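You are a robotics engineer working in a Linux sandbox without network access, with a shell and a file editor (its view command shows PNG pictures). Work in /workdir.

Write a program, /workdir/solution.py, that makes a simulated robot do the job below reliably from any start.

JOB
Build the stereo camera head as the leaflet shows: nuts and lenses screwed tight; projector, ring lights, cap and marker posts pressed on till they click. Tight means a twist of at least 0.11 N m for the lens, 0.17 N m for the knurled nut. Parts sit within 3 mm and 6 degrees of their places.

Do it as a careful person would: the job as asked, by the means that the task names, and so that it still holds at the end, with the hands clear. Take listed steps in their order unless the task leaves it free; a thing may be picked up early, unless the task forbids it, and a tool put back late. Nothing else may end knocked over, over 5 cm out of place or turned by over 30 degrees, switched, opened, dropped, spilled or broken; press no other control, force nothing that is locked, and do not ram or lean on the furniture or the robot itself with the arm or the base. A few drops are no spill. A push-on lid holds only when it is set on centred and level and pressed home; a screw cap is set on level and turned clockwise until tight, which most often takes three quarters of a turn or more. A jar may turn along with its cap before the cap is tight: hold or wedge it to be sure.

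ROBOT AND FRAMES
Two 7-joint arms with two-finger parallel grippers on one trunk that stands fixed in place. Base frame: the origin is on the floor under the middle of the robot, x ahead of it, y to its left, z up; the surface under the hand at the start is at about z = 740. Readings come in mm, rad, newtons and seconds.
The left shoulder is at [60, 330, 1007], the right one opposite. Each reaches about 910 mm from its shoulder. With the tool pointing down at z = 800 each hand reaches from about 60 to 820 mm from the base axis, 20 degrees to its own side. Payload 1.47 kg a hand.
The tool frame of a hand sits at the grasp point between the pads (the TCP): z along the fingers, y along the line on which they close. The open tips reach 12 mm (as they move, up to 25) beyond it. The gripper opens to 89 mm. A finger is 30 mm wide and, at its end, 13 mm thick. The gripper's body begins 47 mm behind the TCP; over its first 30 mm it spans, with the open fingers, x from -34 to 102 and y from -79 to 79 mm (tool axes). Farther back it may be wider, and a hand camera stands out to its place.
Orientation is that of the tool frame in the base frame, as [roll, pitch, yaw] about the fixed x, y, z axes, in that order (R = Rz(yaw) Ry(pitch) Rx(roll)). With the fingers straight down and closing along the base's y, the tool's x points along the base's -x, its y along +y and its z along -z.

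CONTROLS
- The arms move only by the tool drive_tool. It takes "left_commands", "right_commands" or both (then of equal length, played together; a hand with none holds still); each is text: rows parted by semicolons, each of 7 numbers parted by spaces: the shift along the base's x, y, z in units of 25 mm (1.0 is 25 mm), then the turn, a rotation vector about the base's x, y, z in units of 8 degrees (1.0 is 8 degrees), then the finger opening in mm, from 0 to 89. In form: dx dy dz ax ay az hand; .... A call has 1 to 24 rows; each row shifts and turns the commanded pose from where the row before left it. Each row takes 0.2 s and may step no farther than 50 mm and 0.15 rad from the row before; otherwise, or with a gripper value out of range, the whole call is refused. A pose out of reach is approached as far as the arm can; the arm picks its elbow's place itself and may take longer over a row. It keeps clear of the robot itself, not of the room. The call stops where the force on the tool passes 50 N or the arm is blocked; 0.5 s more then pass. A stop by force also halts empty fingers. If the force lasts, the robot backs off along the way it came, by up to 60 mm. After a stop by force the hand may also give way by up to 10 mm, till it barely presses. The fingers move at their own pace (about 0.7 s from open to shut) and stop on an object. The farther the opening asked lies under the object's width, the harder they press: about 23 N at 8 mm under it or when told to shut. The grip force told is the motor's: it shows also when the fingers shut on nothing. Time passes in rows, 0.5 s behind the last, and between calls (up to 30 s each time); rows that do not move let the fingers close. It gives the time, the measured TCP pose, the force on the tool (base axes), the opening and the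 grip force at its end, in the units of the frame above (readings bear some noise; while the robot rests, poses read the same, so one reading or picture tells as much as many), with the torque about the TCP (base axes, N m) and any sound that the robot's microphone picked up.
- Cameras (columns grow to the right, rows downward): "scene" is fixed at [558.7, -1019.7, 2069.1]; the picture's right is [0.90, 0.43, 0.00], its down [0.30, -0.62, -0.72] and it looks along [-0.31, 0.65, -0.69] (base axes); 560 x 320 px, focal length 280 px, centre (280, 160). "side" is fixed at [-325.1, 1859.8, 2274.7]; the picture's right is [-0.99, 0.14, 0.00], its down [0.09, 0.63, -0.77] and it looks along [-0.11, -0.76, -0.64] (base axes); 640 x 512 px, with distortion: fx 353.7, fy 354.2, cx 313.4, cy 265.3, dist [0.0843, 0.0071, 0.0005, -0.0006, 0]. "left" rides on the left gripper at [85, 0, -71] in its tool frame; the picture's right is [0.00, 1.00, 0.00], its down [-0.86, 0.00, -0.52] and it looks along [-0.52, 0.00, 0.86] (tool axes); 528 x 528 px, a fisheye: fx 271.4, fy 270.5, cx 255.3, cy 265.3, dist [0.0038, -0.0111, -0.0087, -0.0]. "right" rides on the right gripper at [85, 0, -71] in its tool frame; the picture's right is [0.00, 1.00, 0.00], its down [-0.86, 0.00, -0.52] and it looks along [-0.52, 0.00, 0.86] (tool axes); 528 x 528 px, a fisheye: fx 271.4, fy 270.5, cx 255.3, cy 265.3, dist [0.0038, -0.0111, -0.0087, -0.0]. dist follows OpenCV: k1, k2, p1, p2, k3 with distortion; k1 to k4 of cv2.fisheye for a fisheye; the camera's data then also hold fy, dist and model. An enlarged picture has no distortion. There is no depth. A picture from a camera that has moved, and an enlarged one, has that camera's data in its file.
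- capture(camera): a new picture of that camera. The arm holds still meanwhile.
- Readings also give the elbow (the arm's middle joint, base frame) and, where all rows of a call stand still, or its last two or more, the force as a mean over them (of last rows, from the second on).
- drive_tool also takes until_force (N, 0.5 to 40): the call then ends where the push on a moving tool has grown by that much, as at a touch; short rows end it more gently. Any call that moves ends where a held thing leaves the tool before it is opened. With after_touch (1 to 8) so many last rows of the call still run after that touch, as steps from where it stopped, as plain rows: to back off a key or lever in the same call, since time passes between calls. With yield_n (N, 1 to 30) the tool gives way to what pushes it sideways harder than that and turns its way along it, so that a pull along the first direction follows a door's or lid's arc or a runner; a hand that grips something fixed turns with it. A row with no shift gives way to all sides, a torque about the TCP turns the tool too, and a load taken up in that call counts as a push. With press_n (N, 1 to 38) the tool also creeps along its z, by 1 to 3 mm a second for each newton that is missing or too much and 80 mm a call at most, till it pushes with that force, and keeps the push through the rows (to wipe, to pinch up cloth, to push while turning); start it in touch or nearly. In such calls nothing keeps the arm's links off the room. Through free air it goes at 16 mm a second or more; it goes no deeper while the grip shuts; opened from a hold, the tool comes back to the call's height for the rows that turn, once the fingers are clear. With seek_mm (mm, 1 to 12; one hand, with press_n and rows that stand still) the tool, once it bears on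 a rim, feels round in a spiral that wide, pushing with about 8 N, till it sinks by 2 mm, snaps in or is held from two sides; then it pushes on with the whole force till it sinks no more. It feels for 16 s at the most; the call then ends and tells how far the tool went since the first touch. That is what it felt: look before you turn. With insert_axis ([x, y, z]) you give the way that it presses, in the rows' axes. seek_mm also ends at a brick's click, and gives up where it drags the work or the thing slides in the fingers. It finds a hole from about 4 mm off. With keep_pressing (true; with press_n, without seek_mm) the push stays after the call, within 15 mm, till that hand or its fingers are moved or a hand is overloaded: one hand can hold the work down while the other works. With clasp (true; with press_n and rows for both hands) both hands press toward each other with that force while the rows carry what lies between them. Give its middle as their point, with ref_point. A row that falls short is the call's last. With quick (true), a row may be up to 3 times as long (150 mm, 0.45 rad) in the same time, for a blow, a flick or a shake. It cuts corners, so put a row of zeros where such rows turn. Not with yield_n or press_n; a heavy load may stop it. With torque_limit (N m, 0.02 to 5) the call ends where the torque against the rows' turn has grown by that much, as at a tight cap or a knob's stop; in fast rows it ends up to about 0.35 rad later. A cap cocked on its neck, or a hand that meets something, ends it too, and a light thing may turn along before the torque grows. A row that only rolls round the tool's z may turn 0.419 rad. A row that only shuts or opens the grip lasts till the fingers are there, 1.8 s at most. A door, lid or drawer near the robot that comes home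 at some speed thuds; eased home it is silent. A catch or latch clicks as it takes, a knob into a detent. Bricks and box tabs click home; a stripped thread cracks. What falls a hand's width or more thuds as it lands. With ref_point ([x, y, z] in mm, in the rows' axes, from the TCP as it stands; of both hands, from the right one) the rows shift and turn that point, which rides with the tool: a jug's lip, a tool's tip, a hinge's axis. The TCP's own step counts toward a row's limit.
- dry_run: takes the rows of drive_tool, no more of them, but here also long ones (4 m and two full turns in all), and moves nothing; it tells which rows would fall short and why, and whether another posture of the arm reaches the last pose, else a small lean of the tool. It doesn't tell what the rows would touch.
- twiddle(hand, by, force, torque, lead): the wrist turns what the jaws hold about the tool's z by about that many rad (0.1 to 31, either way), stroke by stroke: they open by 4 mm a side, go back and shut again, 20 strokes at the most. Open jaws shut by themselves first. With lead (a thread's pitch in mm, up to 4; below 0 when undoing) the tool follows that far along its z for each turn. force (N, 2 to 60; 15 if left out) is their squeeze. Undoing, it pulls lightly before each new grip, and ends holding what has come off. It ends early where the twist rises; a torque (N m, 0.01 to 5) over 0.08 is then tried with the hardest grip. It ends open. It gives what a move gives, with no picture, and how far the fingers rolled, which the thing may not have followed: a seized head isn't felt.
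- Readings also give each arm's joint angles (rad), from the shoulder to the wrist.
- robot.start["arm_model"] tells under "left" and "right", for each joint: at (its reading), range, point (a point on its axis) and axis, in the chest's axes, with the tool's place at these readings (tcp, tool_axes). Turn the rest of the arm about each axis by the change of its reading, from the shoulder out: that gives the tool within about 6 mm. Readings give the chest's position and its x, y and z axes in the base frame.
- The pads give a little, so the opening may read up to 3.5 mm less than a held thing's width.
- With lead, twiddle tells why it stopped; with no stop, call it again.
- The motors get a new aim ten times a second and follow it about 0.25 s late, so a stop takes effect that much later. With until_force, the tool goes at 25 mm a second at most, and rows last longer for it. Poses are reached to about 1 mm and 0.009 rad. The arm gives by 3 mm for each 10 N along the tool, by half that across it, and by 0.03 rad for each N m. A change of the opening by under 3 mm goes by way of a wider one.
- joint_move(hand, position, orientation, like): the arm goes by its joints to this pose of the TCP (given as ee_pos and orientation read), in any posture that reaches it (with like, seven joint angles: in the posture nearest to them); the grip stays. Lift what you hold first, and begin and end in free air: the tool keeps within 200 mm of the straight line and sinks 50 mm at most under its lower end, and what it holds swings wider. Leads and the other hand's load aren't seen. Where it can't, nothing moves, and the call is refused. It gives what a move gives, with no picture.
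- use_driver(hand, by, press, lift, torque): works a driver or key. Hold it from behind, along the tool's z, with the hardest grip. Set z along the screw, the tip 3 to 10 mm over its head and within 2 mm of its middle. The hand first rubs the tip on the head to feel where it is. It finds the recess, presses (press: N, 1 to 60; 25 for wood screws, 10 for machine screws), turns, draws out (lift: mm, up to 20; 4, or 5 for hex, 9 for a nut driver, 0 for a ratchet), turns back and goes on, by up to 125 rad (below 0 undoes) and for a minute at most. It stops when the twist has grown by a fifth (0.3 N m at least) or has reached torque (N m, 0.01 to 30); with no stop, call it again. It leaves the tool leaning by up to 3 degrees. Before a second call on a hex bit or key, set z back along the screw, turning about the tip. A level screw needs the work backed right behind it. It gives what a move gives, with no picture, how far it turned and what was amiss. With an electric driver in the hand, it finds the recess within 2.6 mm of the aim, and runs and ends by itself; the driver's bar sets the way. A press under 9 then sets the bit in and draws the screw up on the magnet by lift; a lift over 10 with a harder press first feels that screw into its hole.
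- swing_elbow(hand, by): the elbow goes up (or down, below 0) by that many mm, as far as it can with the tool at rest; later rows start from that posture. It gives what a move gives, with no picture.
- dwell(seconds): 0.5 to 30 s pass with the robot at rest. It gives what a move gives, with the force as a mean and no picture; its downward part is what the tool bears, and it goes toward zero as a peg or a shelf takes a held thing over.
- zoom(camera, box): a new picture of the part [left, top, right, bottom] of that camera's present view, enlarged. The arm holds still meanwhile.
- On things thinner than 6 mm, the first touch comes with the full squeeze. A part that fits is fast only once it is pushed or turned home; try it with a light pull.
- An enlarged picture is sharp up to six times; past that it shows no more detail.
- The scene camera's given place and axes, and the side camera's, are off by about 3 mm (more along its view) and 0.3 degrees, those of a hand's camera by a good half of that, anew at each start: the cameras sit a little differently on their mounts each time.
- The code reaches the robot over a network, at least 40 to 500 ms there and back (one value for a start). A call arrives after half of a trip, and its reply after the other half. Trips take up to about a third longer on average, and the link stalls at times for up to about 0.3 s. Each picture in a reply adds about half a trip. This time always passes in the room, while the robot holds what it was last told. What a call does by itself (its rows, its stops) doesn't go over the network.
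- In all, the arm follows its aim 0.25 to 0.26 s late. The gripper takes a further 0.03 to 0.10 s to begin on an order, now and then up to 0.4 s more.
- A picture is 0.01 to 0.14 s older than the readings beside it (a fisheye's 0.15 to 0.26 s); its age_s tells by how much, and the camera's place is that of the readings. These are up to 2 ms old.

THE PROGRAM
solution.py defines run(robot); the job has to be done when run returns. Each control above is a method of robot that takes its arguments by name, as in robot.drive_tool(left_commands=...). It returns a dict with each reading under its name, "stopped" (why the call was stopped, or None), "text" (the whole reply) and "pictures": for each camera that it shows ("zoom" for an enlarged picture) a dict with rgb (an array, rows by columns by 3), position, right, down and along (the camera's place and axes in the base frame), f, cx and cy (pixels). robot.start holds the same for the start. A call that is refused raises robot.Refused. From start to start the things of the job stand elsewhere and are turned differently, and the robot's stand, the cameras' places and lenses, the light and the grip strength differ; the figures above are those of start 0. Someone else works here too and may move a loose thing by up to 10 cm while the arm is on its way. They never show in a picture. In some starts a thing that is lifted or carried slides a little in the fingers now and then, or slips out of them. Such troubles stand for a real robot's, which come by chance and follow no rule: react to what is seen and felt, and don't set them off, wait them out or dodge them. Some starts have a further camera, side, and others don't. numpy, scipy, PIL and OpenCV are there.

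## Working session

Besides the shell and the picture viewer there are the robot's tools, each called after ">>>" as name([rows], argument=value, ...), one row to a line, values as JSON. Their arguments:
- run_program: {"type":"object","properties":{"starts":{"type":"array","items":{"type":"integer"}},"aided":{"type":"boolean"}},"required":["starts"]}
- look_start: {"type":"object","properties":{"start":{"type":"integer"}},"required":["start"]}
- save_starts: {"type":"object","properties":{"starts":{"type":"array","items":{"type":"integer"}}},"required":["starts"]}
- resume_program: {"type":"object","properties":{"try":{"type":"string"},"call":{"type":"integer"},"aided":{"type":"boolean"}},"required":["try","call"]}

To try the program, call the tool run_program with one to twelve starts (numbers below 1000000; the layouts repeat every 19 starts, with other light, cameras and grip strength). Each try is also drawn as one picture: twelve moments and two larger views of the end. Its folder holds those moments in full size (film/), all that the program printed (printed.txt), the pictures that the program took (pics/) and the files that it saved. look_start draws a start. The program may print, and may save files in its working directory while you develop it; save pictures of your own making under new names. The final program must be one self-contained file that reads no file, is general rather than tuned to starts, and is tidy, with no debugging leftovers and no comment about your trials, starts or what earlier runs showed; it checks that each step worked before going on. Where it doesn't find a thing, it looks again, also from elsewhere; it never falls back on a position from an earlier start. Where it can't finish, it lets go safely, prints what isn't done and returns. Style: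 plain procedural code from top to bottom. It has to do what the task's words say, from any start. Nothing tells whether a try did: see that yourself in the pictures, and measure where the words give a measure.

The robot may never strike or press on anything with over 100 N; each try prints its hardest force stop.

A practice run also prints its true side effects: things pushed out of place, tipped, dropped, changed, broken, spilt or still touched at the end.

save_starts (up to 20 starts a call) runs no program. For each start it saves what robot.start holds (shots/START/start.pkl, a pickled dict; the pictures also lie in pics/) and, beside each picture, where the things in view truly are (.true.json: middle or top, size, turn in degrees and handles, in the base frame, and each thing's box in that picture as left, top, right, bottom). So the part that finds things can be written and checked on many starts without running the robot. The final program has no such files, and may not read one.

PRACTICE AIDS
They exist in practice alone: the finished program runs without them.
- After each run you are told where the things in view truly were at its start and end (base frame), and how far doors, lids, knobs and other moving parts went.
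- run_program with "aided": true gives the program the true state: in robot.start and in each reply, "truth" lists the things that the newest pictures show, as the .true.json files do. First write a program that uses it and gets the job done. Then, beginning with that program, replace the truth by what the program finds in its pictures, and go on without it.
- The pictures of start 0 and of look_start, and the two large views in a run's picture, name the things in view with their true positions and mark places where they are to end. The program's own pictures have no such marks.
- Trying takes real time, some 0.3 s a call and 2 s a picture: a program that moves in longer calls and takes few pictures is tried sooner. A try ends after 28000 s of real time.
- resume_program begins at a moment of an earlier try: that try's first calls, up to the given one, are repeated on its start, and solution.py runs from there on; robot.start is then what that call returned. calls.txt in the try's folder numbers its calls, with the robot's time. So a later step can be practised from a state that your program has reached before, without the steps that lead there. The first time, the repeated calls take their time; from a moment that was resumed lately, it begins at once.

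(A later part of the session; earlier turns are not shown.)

```bash
cd /workdir; sed -n 1,400p src/b_head.py
```

```text
# ------------------------------------------------------------------ free room

def assembly():
    """The body with all that has been built onto it."""
    return shape(BODY, *(moved(KINDS[name].shape, *spot, KINDS[name].seat) for name, spot in state.built))


def seat_of(name, spot):
    return state.body @ pose((*spot, KINDS[name].seat))


def middle_of(spec, place):
    return apply(place, (0, 0, spec.size[2] / 2))


def solid_corners(form):
    """For each solid of a shape, points that span it."""
    cos, sin = round_trip(16)
    for box in form["boxes"]:
        yield list(product(*box.reshape(2, 3).T))
    rods = [*form["rods"], *((x, y, radius, z - radius, z + radius) for x, y, z, radius in form["balls"])]
    for x, y, radius, z0, z1 in rods:
        yield np.vstack([np.c_[x + radius * cos, y + radius * sin, z + 0 * cos] for z in (z0, z1)])


def map_cells(points):
    cells = np.rint((np.asarray(points)[..., :2] - MAP_CORNER) / MAP_CELL).astype(np.int32)
    return np.clip(cells, 0, np.array(MAP_SIZE) - 1)


def pieces(but=None):
    """The shapes and poses of all known things but one."""
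    loose = [(KINDS[thing.name].shape, thing.pose) for thing in state.things if thing is not but]
    return [(assembly(), state.body), *loose, *state.fixtures]


def pieces_near(place, but=None):
    return [(form, at) for form, at in pieces(but) if apart(at, place) < 260]


def share_buried(spec, place):
    """The share of a part's edges that would lie in the table or in a known thing."""
    edges = spec.shape["edges"][:, :3]
    points = apply(place, edges + 2 * np.sign(UP * spec.size[2] / 2 - edges))
    buried = points[:, 2] < state.table - 2
    for form, at in pieces_near(place):
        local = apply(np.linalg.inv(at), points)
        buried |= hidden(form, local, local + 0.01, 0.0)
    return buried.mean()


def height_map(but=None, margin=0.0):
    """The height of all known things but one, each widened by the margin."""
    solids = [apply(place, corners) for form, place in pieces(but) for corners in solid_corners(form)]
    heights = np.full(MAP_SIZE, state.table, np.float32)
    for corners in sorted(solids, key=lambda points: points[:, 2].max()):
        cv2.fillConvexPoly(heights, cv2.convexHull(map_cells(corners)[:, ::-1].astype(np.int32)),
                           corners[:, 2].max() + 1.5)
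    width = 2 * round(margin / MAP_CELL) + 1
    return cv2.dilate(heights, cv2.getStructuringElement(cv2.MORPH_ELLIPSE, (width, width)))


def height_maps(but):
    return [height_map(but, margin) for margin, _, _ in MARGINS]


def height_at(heights, points):
    cells = map_cells(points)
    return heights[cells[..., 0], cells[..., 1]]


def room_under(points, place, heights):
    """How far these points of a frame could sink from this place before they met something."""
    world = apply(place, points)
    return (world[:, 2] - height_at(heights, world)).min()


def box_points(box, spacing):
    lines = [np.linspace(low, high, int((high - low) / spacing) + 2) for low, high in zip(box[:3], box[3:])]
    return np.array(list(product(*lines)))


@lru_cache(maxsize=None)
def hand_points(*gaps):
    """Points that fill the hand, with its fingers at each of these openings."""
    fingers = [box_points(box, 7) for gap in gaps for box in hand_boxes(gap)[:4]]
    return np.vstack(fingers + [box_points(box, 11) for box in hand_boxes(gaps[0])[4:]])


def part_points(name):
    x, y, height = KINDS[name].size
    return box_points((-x, -y, 0, x, y, height), 9)


def shoulder_of(hand):
    return np.add(state.reading["chest position"], (60, 330 * SIDE[hand], 0))


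def arm_span(hand, tool):
    """The way from the shoulder to the wrist: its part along the tool and its part across it."""
    x, y, z = (shoulder_of(hand) - tool[:3, 3]) @ tool[:3, :3]
    return -z - 247, np.hypot(x, y) - 76


def spare_reach(hand, tool):
    """How much farther the arm could stretch with its tool in this pose."""
    return 645 - np.hypot(*arm_span(hand, tool))


def wrist_bend(hand, tool):
    """The angle between forearm and tool. Where it nears zero, the wrist flips over."""
    along, across = arm_span(hand, tool)
    span = np.hypot(along, across)
    at_wrist = np.arccos(min((span ** 2 + 351 ** 2 - 298 ** 2) / (2 * 351 * span), 1))
    return np.degrees(np.arctan2(across, along) - at_wrist) - 12.7


def within_reach(hand, tool, spare, bend=0.0):
    """The pose, stood more upright till the wrist has that much bend, and drawn toward
    the shoulder till the arm has that much reach to spare."""
    while wrist_bend(hand, tool) < bend and tool[2, 2] > -0.99:
        tool = pose(tool[:3, 3], Rotation.from_rotvec(0.05 * np.cross(UP, tool[:3, 2])).as_matrix() @ tool[:3, :3])
    inward = (shoulder_of(hand) - tool[:3, 3]) * (1, 1, 0)
    while spare_reach(hand, tool) < spare and np.linalg.norm(inward) > 300:
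        tool, inward = shifted(tool, 0.01 * inward), 0.99 * inward
    return tool


def yaw_of(tool):
    return np.degrees(np.arctan2(-tool[0, 1], tool[1, 1]))


def bearing(hand, tool):
    x, y, _ = apply(tool, (0, 0, -247)) - shoulder_of(hand)
    return np.degrees(np.arctan2(y, x))


def wrist_turn(hand, tool):
    """The turn of the wrist joint for this pose; its range runs from 10 to 370."""
    return (SIDE[hand] * (yaw_of(tool) - bearing(hand, tool)) - 10) % 360 + 10


# ------------------------------------------------------------------ moving and looking

def call(control, **arguments):
    try:
        reply = getattr(state.robot, control)(**arguments)
    except state.robot.Refused as refusal:
        raise Trouble(f"{control} was refused: {refusal}") from refusal
    state.reading.update(reply)
    state.clicked |= "snap" in str(reply.get("heard"))
    return reply


def tool_pose(hand):
    attitude = Rotation.from_euler("xyz", state.reading[hand + "_orientation"]).as_matrix()
    return pose(state.reading[hand + "_ee_pos"], attitude)


def gap_of(hand):
    return state.reading[hand + "_finger_gap"]


def joints_of(hand):
    return state.reading[hand + "_joint angles"]


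def row(shift, spin, opening):
    return " ".join(f"{value:.4f}" for value in (*np.divide(shift, 25), *np.degrees(spin) / 8, min(opening, 89)))


def play(hand, rows, goal, **options):
    """Plays rows that lead to the goal, and notes where the hand is aimed afterwards: each landing
    is a little off by chance, so the aim is taken from several. Gives why it stopped, if it did."""
    arm = state.hands[hand]
    for first in range(0, len(rows), 24):
        reply = call("drive_tool", **{hand + "_commands": ";".join(rows[first:first + 24])}, **options)
        if reply["stopped"]:
            break
    arm.landings = 1 if reply["stopped"] or "press_n" in options else arm.landings + 1
    trust = 0.0 if "out of reach" in reply["text"] and arm.landings > 1 else max(1 / arm.landings, 0.25)
    arm.aim = twisted(goal, trust * twist_to(goal, tool_pose(hand)))
    if arm.load and (gap_of(hand) < arm.opening + 2 or "left the tool" in str(reply["stopped"])):
        thing = arm.load.thing
        thing.pose, arm.load = held_pose(hand), None
        call("dwell", seconds=2)
        raise Trouble(f"the {thing.name} slipped out of the fingers")
    return reply["stopped"]


def drive(hand, *path, opening=None, stride=45.0, pause=0, **options):
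    """Drives a hand through poses in straight lines. Gives why it stopped, if it did."""
    arm = state.hands[hand]
    arm.opening = arm.opening if opening is None else opening
    rows, last = [], arm.aim
    for goal in path:
        shift, spin = goal[:3, 3] - last[:3, 3], turn_between(last, goal)
        count = int(max(np.linalg.norm(shift) / stride, np.linalg.norm(spin) / 0.14)) + 1
        rows += [row(shift / count, spin / count, arm.opening)] * count
        last = goal
    rows += [row((0, 0, 0), (0, 0, 0), arm.opening)] * pause
    return play(hand, rows, last, **options)


def set_fingers(hand, opening):
    drive(hand, opening=opening, pause=1)


def route(hand, goal):
    """Poses along the straight way, turning in the direction that the wrist allows."""
    start = state.hands[hand].aim
    wound = wrist_turn(hand, start)
    wound += 360 * round((np.degrees(joints_of(hand)[6]) + 182 - wound) / 360)
    swing = SIDE[hand] * (wrist_turn(hand, goal) - wound) + bearing(hand, goal) - bearing(hand, start)
    lean = turn_between(start, pose(goal[:3, 3], turn("z", -swing) @ goal[:3, :3]))
    shift = goal[:3, 3] - start[:3, 3]
    count = int(max(np.linalg.norm(shift) / 35, (np.radians(abs(swing)) + np.linalg.norm(lean)) / 0.135)) + 1
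    return [pose(start[:3, 3] + share * shift,
                 turn("z", share * swing) @ Rotation.from_rotvec(share * lean).as_matrix() @ start[:3, :3])
            for share in np.linspace(0, 1, count + 1)]


def cross(hand, goal, opening=None):
    """Goes up, and across till it is over a pose, with the hand and its load clear of all things."""
    arm = state.hands[hand]
    path = route(hand, goal)
    spare = min(25, spare_reach(hand, path[0]), spare_reach(hand, goal)) - 1
    bend = min(15, wrist_bend(hand, path[0]), wrist_bend(hand, goal)) - 1
    path = [within_reach(hand, place, spare, bend) for place in path]
    if state.body is not None:
        points = hand_points(round(gap_of(hand)), round(opening or arm.opening))
        if arm.load:
            points = np.vstack([points, apply(arm.load.hold, part_points(arm.load.thing.name))])
        heights = height_map(arm.load and arm.load.thing, 16)
        if apart(arm.aim, goal) > 30:
            heights = np.maximum(heights, state.table + 45)
        level = max(place[2, 3] + 10 - room_under(points, place, heights) for place in path)
        path = [raised(place, max(level - place[2, 3], 0)) for place in path]
    if path[0][2, 3] > arm.aim[2, 3] + 2 and drive(hand, path[0], stride=20):
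        raise Trouble("the hand was stopped on its way up")
    if drive(hand, *path[1:], opening=opening, pause=1):
        raise Trouble("the hand was stopped on its way")


def is_over(hand, goal):
    return apart(tool_pose(hand), goal) < 8 and np.linalg.norm(turn_between(tool_pose(hand), goal)) < 0.1


def winding(hand):
    """How far, in rad, the shoulder, the upper arm or the forearm has turned about its length."""
    return np.abs(joints_of(hand)[0:5:2]).max()


def park(hand):
    """Takes a hand out of the way, and unwinds the arm if it has turned far round."""
    arm, side = state.hands[hand], SIDE[hand]
    if arm.parked:
        return
    rest = pose((380, 350 * side, state.table + 260), fingers_down(70 * side))
    cross(hand, rest)
    arm.parked = True
    if winding(hand) > 0.6 or not is_over(hand, rest):
        try:
            call("joint_move", hand=hand, position=rest[:3, 3].tolist(), like=EASY_POSTURE,
                 orientation=Rotation.from_matrix(rest[:3, :3]).as_euler("xyz").tolist())
        except Trouble:
            call("swing_elbow", hand=hand, by=200)
        arm.aim, arm.landings = tool_pose(hand), 1


def travel(hand, goal, opening=None, must_arrive=True):
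    """Goes up, across and down to a pose."""
    arm = state.hands[hand]
    arm.parked, state.worker = False, hand
    cross(hand, goal, opening)
    if winding(hand) > 2.2 or must_arrive and not is_over(hand, goal):
        park(hand)
        arm.parked = False
        cross(hand, goal, opening)
    if not is_over(hand, goal):
        if must_arrive:
            raise Trouble("the arm does not reach that far")
    elif arm.aim[2, 3] > goal[2, 3] + 2 and drive(hand, goal, stride=20, pause=1):
        raise Trouble("the hand was stopped on its way down")


def make_way_for(hand):
    park("left" if hand == "right" else "right")


def nearer_hand(point):
    return "left" if point[1] > 0 else "right"


def zoom(hand, box):
    picture = call("zoom", camera=hand, box=[int(value) for value in np.clip(box, 0, 527)])["pictures"]["zoom"]
    return make_view(hand, picture, [(shape(boxes=hand_boxes(gap_of(hand))[:6]), tool_pose(hand))])


def look(hand, centre, radius):
    """An enlarged picture, from the hand's fisheye camera, of what lies round a point."""
    arm = state.hands[hand]
    x, y, z = local = apply(np.linalg.inv(tool_pose(hand) @ arm.mount), centre)
    angle = np.arctan2(np.hypot(x, y), z)
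    bent = angle * (1 + np.dot(arm.lens["dist"][:4], angle ** np.array([2, 4, 6, 8])))
    offset = np.array([x, y]) / (np.hypot(x, y) + 1e-9) * bent * arm.lens["f"]
    half = np.clip(arm.lens["f"] * np.arctan(radius / np.linalg.norm(local)), 25, 190)
    while np.linalg.norm(np.abs(offset) + half) > 285:
        offset *= 0.97
    pixel = np.clip(offset + (arm.lens["cx"], arm.lens["cy"]), half, 527 - half)
    return zoom(hand, [*(pixel - half), *(pixel + half)])


def look_from(hand, centre, radius, wrist, distance, slant):
    """Looks at a point from this distance, with this turn of the wrist, on a ray that slants
    toward the fingers."""
    attitude = fingers_down(SIDE[hand] * wrist + bearing(hand, pose(centre)))
    ray = np.array([-np.sin(np.radians(slant)), 0, np.cos(np.radians(slant))])
    goal = pose(centre - attitude @ (state.hands[hand].mount[:3, 3] + distance * ray), attitude)
    goal = within_reach(hand, goal, 30)
    goal = raised(goal, max(15 - room_under(hand_points(89), goal, height_map(margin=16)), 0))
    make_way_for(hand)
    travel(hand, goal, 89, must_arrive=False)
    return look(hand, centre, radius)


# ------------------------------------------------------------------ finding the things

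def new_search(views, area, cell):
    return Record(views=views, area=area, cell=cell, maps={})


def survey(offset):
    """Pictures of the whole table from high above."""
    views = []
    for x in (315, 575):
        for hand, side in SIDE.items():
            above = pose((x + offset, (205 + offset) * side, state.table + 380), fingers_down(15 * side))
            travel(hand, above, 89, must_arrive=False)
        views += [zoom(hand, (left, 110, left + 203, 300)) for hand in SIDE for left in (75, 232)]
    return new_search(views, WORK_AREA, FINE)


def sightings(spec, search, count, height=0):
    """Where the pictures of a search show a thing of this kind standing, the likeliest first."""
    result = []
    for rough, guess in candidates(spec, search, pose(UP * height), count + 4):
        views = [view for view in search.views if in_picture(view, project(view, middle_of(spec, guess)))]
        if views:
            place = right_way_round(spec, fit(spec.shape, guess, views, resting_leeway(guess), 3.5), views)
            result.append((rough * likeness(spec.shape, place, views) * colour_match(spec.shape, place, views), place))
    return [place for score, place in sorted(result, key=lambda pair: -pair[0]) if score > 0.12]


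def right_way_round(spec, place, views):
    """The two ends of the face plate differ only in where the holes for the studs are."""
    if spec.shape is not PLATE:
        return place
    twins = place, place @ pose((0, 0, 0), turn("z", 180))
    return max(twins, key=lambda twin: likeness(STUD_HOLES, twin, views))


def resting_leeway(place):
    """A standing thing can only be elsewhere or turned; a fallen one may also be a little off level."""
    return leeway_of(5, 5, 0, 0, 0, 5) if tilt(place) < 0.5 else leeway_of(5, 5, 1, 2, 2, 5)


def known(name):
    return [thing for thing in state.things if thing.name == name]


def lacking(name):
    """How many parts of this kind are neither built in nor known to lie somewhere."""
    return sum(step[0] == name for step in STEPS[len(state.built):]) - len(known(name))


def forget(thing):
    state.things = [other for other in state.things if other is not thing]


def note_parts(search):
    """Adds the lacking parts that a search shows standing to the known ones."""
    for name in filter(lacking, KINDS):
        spec, on_rack = KINDS[name], name == "marker post"
        for place in sightings(spec, search, lacking(name), 8 * on_rack):
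            if lacking(name) and height_at(height_map(), place[:3, 3]) < place[2, 3] + (13 if on_rack else 4):
                state.things.append(Record(name=name, pose=place, fast=False))
                if on_rack and not state.built:
                    state.fixtures.append((RACK, pose(place[:3, 3], state.body[:3, :3])))


def note_fixtures(search):
    """Takes the poses of the body and of the leaflet from a search, if they show there."""
    form = assembly()
    for place in sightings(kind(form, (29, 135, 54), 360), search, 0)[:1]:
        if state.body is not None and place[:3, 0] @ state.body[:3, 0] < 0:
            place = fit(form, place @ pose((0, 0, 0), turn("z", 180)), search.views, resting_leeway(place), 3.5)
        state.body = place
```

```bash
cd /workdir; sed -n 400,790p src/b_head.py
```

```text
        state.body = place
    if state.body is not None and not state.fixtures:
        behind = new_search(search.views, (round(state.body[0, 3]) + 100, 960, *WORK_AREA[2:]), COARSE)
        state.fixtures += [(LEAFLET, place) for place in sightings(kind(LEAFLET, (29, 210, 0), 360), behind, 0)[:1]]


def calibrate():
    """Looks at the body from all sides with both hands to learn how their cameras sit."""
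    views = [look_from(hand, state.body[:3, 3] + (0, 20 * side, 22), 150, wrist, 220, 10)
             for hand, side in SIDE.items() for wrist in (70, 185, 300)]
    state.body = laid_flat(fit_cameras(views, state.body))


def laid_flat(place):
    return pose((*place[:2, 3], state.table), turn("z", heading(place)))


def lowest_point(form, place):
    return apply(place, np.vstack(list(solid_corners(form))))[:, 2].min()


def attitudes(spec):
    """The ways in which a part may be tilted after a fall."""
    if is_long(spec):
        return [turn("x", along) @ turn("y", across) for along in (0, -8, 8, -16, 16) for across in range(-80, 81, 20)]
    if spec.shape is POST:
        return [turn("y", angle) for angle in (0, *range(46, 131, 14))]
    return [turn("y", angle) @ turn("z", spin) for angle in range(0, 181, 30)
            for spin in range(0, spec.symmetry if angle % 180 and spec.symmetry else 1, 30)]


def hunt(name, search, feet):
    """Poses in which a search shows a fallen part with its lowest point about so high over the
    table, each after its score, the likeliest first. A part that is not level needs a prop."""
    spec, guesses = KINDS[name], []
    grid = grid_of(search.area, search.cell)
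    inner, outer = 0.6 * min(spec.size[0], spec.size[2] / 2), np.linalg.norm(np.multiply(spec.size, (1, 1, 0.5)))
    under, beside = (height_at(height_map(margin=margin), grid) - state.table for margin in (inner, outer))
    for attitude, foot in product(attitudes(spec), feet):
        rest = pose(-attitude[:, 2] * (1, 1, 0) * spec.size[2] / 2, attitude)
        rest = raised(rest, foot - lowest_point(spec.shape, rest))
        propped = beside > max(foot - 6, 1)
        if foot == 0 or propped.any():
            steady = foot == 0 and np.abs(attitude[2]).max() > 0.999
            weights = np.where(under < middle_of(spec, rest)[2] - inner, 1, 0.5) * np.where(propped | steady, 1, 0.6)
            guesses += candidates(spec, search, rest, 3, weights * (propped | (foot == 0)))
    guesses.sort(key=lambda pair: -pair[0] * (1 - share_buried(spec, pair[1])))
    return sorted((settle(spec, guess, search.views) for _, guess in guesses[:50]), key=lambda pair: -pair[0])


def settle(spec, guess, views):
    """Fits a part freely, among the known things. Gives its score and its pose."""
    place = fit(spec.shape, guess, views, leeway_of(6, 6, 6, 15, 15, 15), 5.0, pivot=UP * spec.size[2] / 2)
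    views = [screened(view, *pieces_near(place)) for view in views]
    room = np.interp(share_buried(spec, place), (0.2, 0.6), (1, 0.3))
    return room * likeness(spec.shape, place, views) * np.sqrt(colour_match(spec.shape, place, views)), place


def look_round(point, radius, distance, half):
    """A search, from three sides, of the square round a point."""
    views = [look_from(nearer_hand(point), point, radius, wrist, distance, 18) for wrist in (70, 170, 270)]
    return new_search(views, np.repeat(np.round(point[:2]), 2) + (-half, half, -half, half), COARSE)


def best_pose(name, search, guess):
    """The likeliest pose of a part, fallen or not, in a small search, after its score."""
    spec = KINDS[name]
    score, place = settle(spec, guess, search.views)
    if score < 0.8:
        score, place = max([(score, place), *hunt(name, search, FEET)], key=lambda pair: pair[0])
    for angle, axis, sign in product((20, 10), "xyz", (-1, 1)):
        middle = middle_of(spec, place)
        guess = pose(middle, turn(axis, sign * angle)) @ shifted(place, -middle)
        score, place = max((score, place), settle(spec, guess, search.views), key=lambda pair: pair[0])
    if spec.shape is RING:
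        twins = place, place @ pose(UP * spec.size[2], turn("x", 180))
        lit = [(share_of_lamps(twin, search.views), twin) for twin in twins]
        place = max((0.1, max(twins, key=tilt)), *lit, key=lambda pair: pair[0])[1]
    place = right_way_round(spec, place, search.views)
    if tilt(place) < 5 and place[2, 3] < state.table + 3:
        place = fit(spec.shape, laid_flat(place), search.views, resting_leeway(np.eye(4)), 2.0)
    return score, place


def share_of_lamps(place, views):
    """How much red shows where a ring light in this pose has its lamps."""
    lamps, shares = LAMPS["spots"][:, :3], [0.0]
    for view in views:
        if in_sight(view, RING, place, lamps).mean() > 0.5:
            colours = sample(view.image, project(view, apply(place, lamps))[None])[0]
            shares.append(tones(view, colours)[TONES.index("red")].mean())
    return max(shares)


def examine(name, place):
    """Looks closely at what may be a part lying about like this. Notes it if it is one, and tells whether it is."""
    spec = KINDS[name]
    search = look_round(middle_of(spec, place), 35 + max(spec.size), 280 if is_long(spec) else 200, 20)
    score, place = best_pose(name, search, place)
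    if score > 0.52:
        state.things.append(Record(name=name, pose=place, fast=False))
    return score > 0.52


def examine_suspects(name, search, feet):
    """Examines the three likeliest places in a search, till a part is found."""
    points = []
    for score, place in hunt(name, search, feet):
        point = middle_of(KINDS[name], place)
        if score > 0.25 and len(points) < 3 and all(np.linalg.norm(point - other) > 20 for other in points):
            points.append(point)
            if examine(name, place):
                return


def look_on_seat(name, spot):
    """Looks whether a part that has been lost sight of is on its place already, and notes it if so."""
    spec, seat = KINDS[name], seat_of(name, spot)
    view = look_from(nearer_hand(seat[:3, 3]), middle_of(spec, seat), max(90, spec.size[1]), 120, 170, 25)
    thing = Record(name=name, pose=seat, fast=False)
    try:
        if inspect(view, thing, spot) is not None and colour_match(spec.shape, thing.pose, [view]) > 0.5:
            state.things.append(thing)
    except Trouble:
        return False
    return bool(on_seat(name, spot))


def on_seat(name, spot):
    """The known parts of this kind that stand on this place, well or badly."""
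    return [thing for thing in known(name) if apart(thing.pose, seat_of(name, spot)) < 5 and tilt(thing.pose) < 8]


def matches(thing, others):
    """Whether one of the others is of the same kind and stands at the same place."""
    return any(other.name == thing.name and np.linalg.norm(twist_to(thing.pose, other.pose)[:3]) < 6
               and abs(tilt(thing.pose) - tilt(other.pose)) < 6 for other in others)


def trace(lost, seat_spot, offset):
    """Searches for a part round the place where it was last, on its seat first if that is near."""
    if seat_spot and apart(lost.pose, seat_of(lost.name, seat_spot)) < 90 and look_on_seat(lost.name, seat_spot):
        return
    point = np.array([*lost.pose[:2, 3] + offset / 2, state.table])
    examine_suspects(lost.name, look_round(point, 170, 280, 150), FEET)


def take_stock(name, spot):
    """Finds the body and the loose parts anew, and looks again, also from elsewhere, for what is
    lacking. Tells whether a part of this kind has been found."""
    earlier = state.things
    for offset in (0, 50, -40):
        search, first_time = survey(offset), state.body is None
        note_fixtures(search)
        if state.body is None:
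            continue
        if first_time:
            note_parts(search)
            calibrate()
            search.maps = {}
        if first_time or not offset:
            state.things = []
        trusted = earlier + state.things
        note_parts(search)
        for thing in [thing for thing in state.things if not first_time and not matches(thing, trusted)]:
            forget(thing)
            examine(thing.name, thing.pose)
        for lost in earlier:
            if lacking(lost.name) and not matches(lost, state.things):
                trace(lost, spot if lost.name == name else None, offset)
        if lacking(name):
            examine_suspects(name, new_search(search.views, WORK_AREA, COARSE), FEET[:1])
        if known(name) and (offset or not any(map(lacking, KINDS))):
            return True
    return False


def measure_body(view, form):
    """The body slides easily, so it is measured again whenever it is about to be worked on."""
    place, score = best_fit(form, nudged(state.body, 8), view, leeway_of(10, 10, 0.1, 0, 0, 3), 6.0, enough=0.58)
    if score < 0.5:
        raise Trouble("the body is not where it was")
    state.body = laid_flat(place)


def measure_thing(hand, thing):
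    spec = KINDS[thing.name]
    view = look(hand, middle_of(spec, thing.pose), 14 + max(spec.size[1], 0.55 * spec.size[2], 25))
    view = screened(view, *pieces_near(thing.pose, thing))
    place, score = best_fit(spec.shape, nudged(thing.pose, 4), view, resting_leeway(thing.pose), 4.0, enough=0.65)
    if score < 0.47:
        raise Trouble(f"the {thing.name} is not where it was")
    thing.pose = place


def inspect(view, thing, spot):
    """Measures how a part that has been let go sits on the body. Gives its height over its seat
    if it is centred and upright there, else None."""
    spec = KINDS[thing.name]
    if thing.name == "face plate":
        height = spec.seat if thing.fast else thing.pose[2, 3] - state.table
        measure_body(view, shape(assembly(), moved(PLATE, 0, 0, height)))
    else:
        measure_body(screened(view, (spec.shape, thing.pose)), assembly())
    seat, view = seat_of(thing.name, spot), screened(view, (assembly(), state.body))
    expected = thing.pose[2, 3] - seat[2, 3]
    heights = sorted(np.arange(0, spec.rim - spec.seat + 3, 2.5), key=lambda height: abs(height - expected))
    starts = [pose(seat[:3, 3] + UP * height, thing.pose[:3, :3]) for height in heights]
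    thing.pose, score = best_fit(spec.shape, [*starts, thing.pose], view, leeway_of(4, 4, 4, 3, 3, 3), 3.0)
    if score < 0.5:
        raise Trouble(f"the {thing.name} is not where it was put")
    if apart(thing.pose, seat) > (4.5 if spec.pitch else 2.7) or tilt(thing.pose) > 5:
        return None
    centred = pose((*seat[:2, 3], thing.pose[2, 3]), turn("z", heading(thing.pose)))
    thing.pose = fit(spec.shape, centred, [view], leeway_of(0.15, 0.15, 3, 0, 0, 2), 2.0)
    return thing.pose[2, 3] - seat[2, 3]


# ------------------------------------------------------------------ choosing a grip

@lru_cache(maxsize=None)
def grips(name, fallen):
    """Ways to grip a part: the tool's pose in the part's frame, the width held, and a cost.
    A fallen part may be gripped from any side; a fallen plate needs a deep grip."""
    spec, result = KINDS[name], []
    height, depth = spec.hold
    offsets, leans = (0, -7, 7), (0, -7, 7, -14, 14, -22, 22, -30, 30, -38, 38, -46, 46, -54, 54, -62, 62)
    if is_long(spec):
        offsets, height = (0, -20, 20, -40, 40), height - 5 * fallen
    elif fallen:
        offsets, leans = (0, -6, 6, -11, 11), np.arange(-180, 181, 7.5)
    for yaw, lean, offset, share in product(range(0, 360, 90 if spec.symmetry else 15), leans, offsets, (1, 0.65, 0.3)):
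        width = 2 * spec.size[0 if yaw % 180 else 1]
        if width < 75:
            attitude = fingers_down(yaw, lean)
            level = spec.size[2] - height if abs(lean) > 100 and spec.shape is not POST else height
            tip = UP * level + attitude @ (offset, 0, share * depth)
            if is_long(spec):
                tip = np.array([0, offset, level - share * depth + 15 * abs(attitude[2, 0])])
            tool = pose(tip - attitude[:, 2] * tip_reach(width), attitude)
            result.append(Record(pose=tool, width=width, lean=lean, offset=offset,
                                 family=(yaw % (spec.symmetry or 15), lean, offset, share),
                                 cost=14 * abs(offset) / offsets[-1] + 20 * (1 - share)))
    return result + shaft_grips() if fallen and spec.shape is POST else result


def shaft_grips():
    """Ways to grip a lying post by its shaft, good only for laying it down elsewhere."""
    result = []
    for yaw, lean, height in product(range(0, 360, 15), (-105, -90, -75, 75, 90, 105), (15, 28, 40)):
        attitude = fingers_down(yaw, lean)
        result.append(Record(pose=pose(UP * height + attitude[:, 2] * (3 - tip_reach(14)), attitude), width=14,
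                             lean=lean, offset=0, family=("shaft", lean, height), cost=20 - height / 4))
    return result


def strain(hand, tool):
    """How awkward a pose is for an arm; infinite if it can't be counted on."""
    across, sloping = (-SIDE[hand] * apply(tool, [(0, 0, 0), (0, 0, -200)])[:, 1]).max(), abs(tool[2, 1])
    if across > 190 or sloping > 0.77 or tool[2, 2] > -0.45:
        return np.inf
    spare, wrist = spare_reach(hand, raised(tool, 30)), wrist_turn(hand, tool)
    if spare < 14 or not 45 < wrist < 335 or wrist_bend(hand, tool) < 12:
        return np.inf
    return (0.5 * (180 - tilt(tool)) + 50 * sloping + 0.6 * max(50 - spare, 0) + 0.03 * abs(wrist - 130)
            + 0.04 * max(across + 60, 0))


def withdrawn(tool, height):
    """The tool drawn back to a greater height, square to the line on which its fingers close."""
    way = UP - tool[2, 1] * tool[:3, 1]
    return shifted(tool, height * way / way[2])


def crowding(tool, width, maps):
    """How tight the room is for the hand in this pose, and how far it may open there."""
    for heights, (_, leeway, cost) in zip(maps, MARGINS):
        opening = round(width + 2 * leeway)
        way = [tool] if abs(tool[2, 1]) < 0.1 else [withdrawn(tool, height) for height in (0, 20, 50)]
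        if all(room_under(hand_points(opening, round(width)), place, heights) > 0.6 for place in way):
            return cost, opening
    return np.inf, None


def is_in_view(hand, tool, thing, heights):
    """Whether the hand's camera has a free view of the part from just over this pose."""
    eye = (withdrawn(tool, 20) @ state.hands[hand].mount)[:3, 3]
    return room_under(np.linspace(middle_of(KINDS[thing.name], thing.pose), eye, 30)[4:], np.eye(4), heights) > 0


def plan_move(things, targets, straight=False):
    """Chooses one of the things, rather the first, and a hand and a grip with which it can be brought
    to one of the targets. Doubt, after troubles, lets other choices than the easiest have their turn."""
    options, best, landings, chance = [], None, {}, np.random.default_rng(int(state.doubt))
    for number, thing in enumerate(things):
        maps = height_maps(thing)
        for hand, grip in product(SIDE, grips(thing.name, tilt(thing.pose) > 10)):
            if not (straight and (grip.lean or grip.offset)):
                cost = grip.cost + strain(hand, thing.pose @ grip.pose) + 30 * number + state.doubt * chance.random()
                options.append((cost, number, hand, grip, maps))
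    for cost, number, hand, grip, maps in sorted(options, key=lambda option: option[0]):
        if cost >= (best.cost if best else np.inf):
            break
        thing = things[number]
        tightness, opening = crowding(thing.pose @ grip.pose, grip.width, maps)
        if opening is None:
            continue
        tightness += 0 if is_in_view(hand, thing.pose @ grip.pose, thing, maps[-1]) else 50
        key = number, hand, grip.family
        if key not in landings:
            landings[key] = landing(hand, thing.name, grip, targets, maps)
        if landings[key] and cost + tightness + landings[key].cost < (best.cost if best else np.inf):
            end = landings[key]
            best = Record(cost=cost + tightness + end.cost, thing=thing, hand=hand, grip=grip, opening=opening,
                          target=end.tool @ np.linalg.inv(grip.pose), release=end.opening)
    return best


def landing(hand, name, grip, targets, maps):
    """The best tool pose in which a part held in this grip can be set on one of the targets."""
    on_table, best = targets[0][2, 3] == state.table, None
    ends = table_ends(KINDS[name], grip, targets) if on_table else seat_ends(KINDS[name], grip, targets[0])
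    for cost, tool in sorted(((cost + strain(hand, tool), tool) for cost, tool in ends), key=lambda end: end[0]):
        if cost >= (best.cost if best else np.inf):
            break
        tightness, opening = crowding(tool, grip.width, maps)
        if cost + tightness < (best.cost if best else np.inf):
            best = Record(cost=cost + tightness, tool=tool, opening=opening)
    return best


def seat_ends(spec, grip, seat):
    """The tool poses, each after its cost, in which a held part sits on a seat."""
    return [(0, seat @ pose((0, 0, 0), turn("z", yaw)) @ grip.pose) for yaw in range(0, 360, spec.symmetry or 15)]


def table_ends(spec, grip, spots):
    """The tool poses, each after its cost, in which a held part is put on one of the spots: standing,
    so little tilted that it rights itself, on its side with its top along the spot's x, or upside down."""
    if is_long(spec):
        return [(0, spot @ pose((0, 0, 0), turn("z", yaw)) @ grip.pose) for spot in spots for yaw in (0, 180)]
    ends, harmless = [], 0.5 * np.degrees(np.arctan(2 * spec.size[0] / spec.size[2]))
    ways = [(90, 0, 150), (90, 3, 190), (100, 3, 210), (180, 0, 350)]
    if spec.shape is not POST:
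        ways += [(0, 0, 0), (harmless / 2, 0, 20), (harmless, 0, 45)]
    for slant, gap, cost in ways:
        attitude = fingers_down(0, grip.lean - np.copysign(slant, grip.lean))
        if attitude[2, 2] < -0.45:
            part = pose((0, 0, 0), attitude) @ np.linalg.inv(grip.pose)
            tool = pose(-np.r_[middle_of(spec, part)[:2], lowest_point(spec.shape, part) - gap], attitude)
            for spot, yaw in product(spots, range(0, 360, 45)):
                turned = pose((0, 0, 0), turn("z", yaw))
                ends.append((cost + 60 * (slant > 45) * (1 - (turned @ part)[0, 2]), spot @ turned @ tool))
    return ends


def handy_turn(spec, spot, maps):
    """The spot, turned so that a part lying on it with its top along x is easiest to grip
    at a slant, after the cost of that grip."""
    options, width = [], 2 * spec.size[0]
    for hand, yaw, attitude in product(SIDE, range(0, 360, 30), (fingers_down(0, 45), fingers_down(180, -45))):
        place, tip = spot @ pose((0, 0, 0), turn("z", yaw)), (spec.hold[0] - spec.size[2] / 2, 0, 14)
        tool = place @ pose(tip - attitude[:, 2] * tip_reach(width), attitude)
        if strain(hand, tool) < np.inf:
            options.append((strain(hand, tool) + crowding(tool, width, maps)[0], place))
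    return min(options, key=lambda option: option[0], default=(np.inf, spot))


def free_spots(thing):
    """Upright poses on the table near the body where there is room for a part and a hand."""
    spec, points = KINDS[thing.name], part_points(thing.name)
    spots = [laid_flat(state.body @ pose((x, y, 0))) for x in range(-140, 161, 20) for y in range(-240, 241, 20)]
    for margin in (32, 14):
        heights = height_map(thing, margin)
        free = [spot for spot in spots if room_under(points, spot, heights) > -1]
        free = sorted(free, key=lambda spot: abs(spot[1, 3]) + 0.5 * spot[0, 3])[:60:5]
        if free and is_long(spec):
            return free
        if free:
            maps = height_maps(thing)
            turned = [handy_turn(spec, spot, maps) for spot in free]
            return [spot for cost, spot in turned if cost < np.inf] or free
    raise Trouble(f"there is no room to put the {thing.name} down")


# ------------------------------------------------------------------ handling parts

def take(plan):
    """Goes to a part, watching that it stays in place, and grips it."""
    hand, thing, grip = plan.hand, plan.thing, plan.grip
    planned = thing.pose
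```

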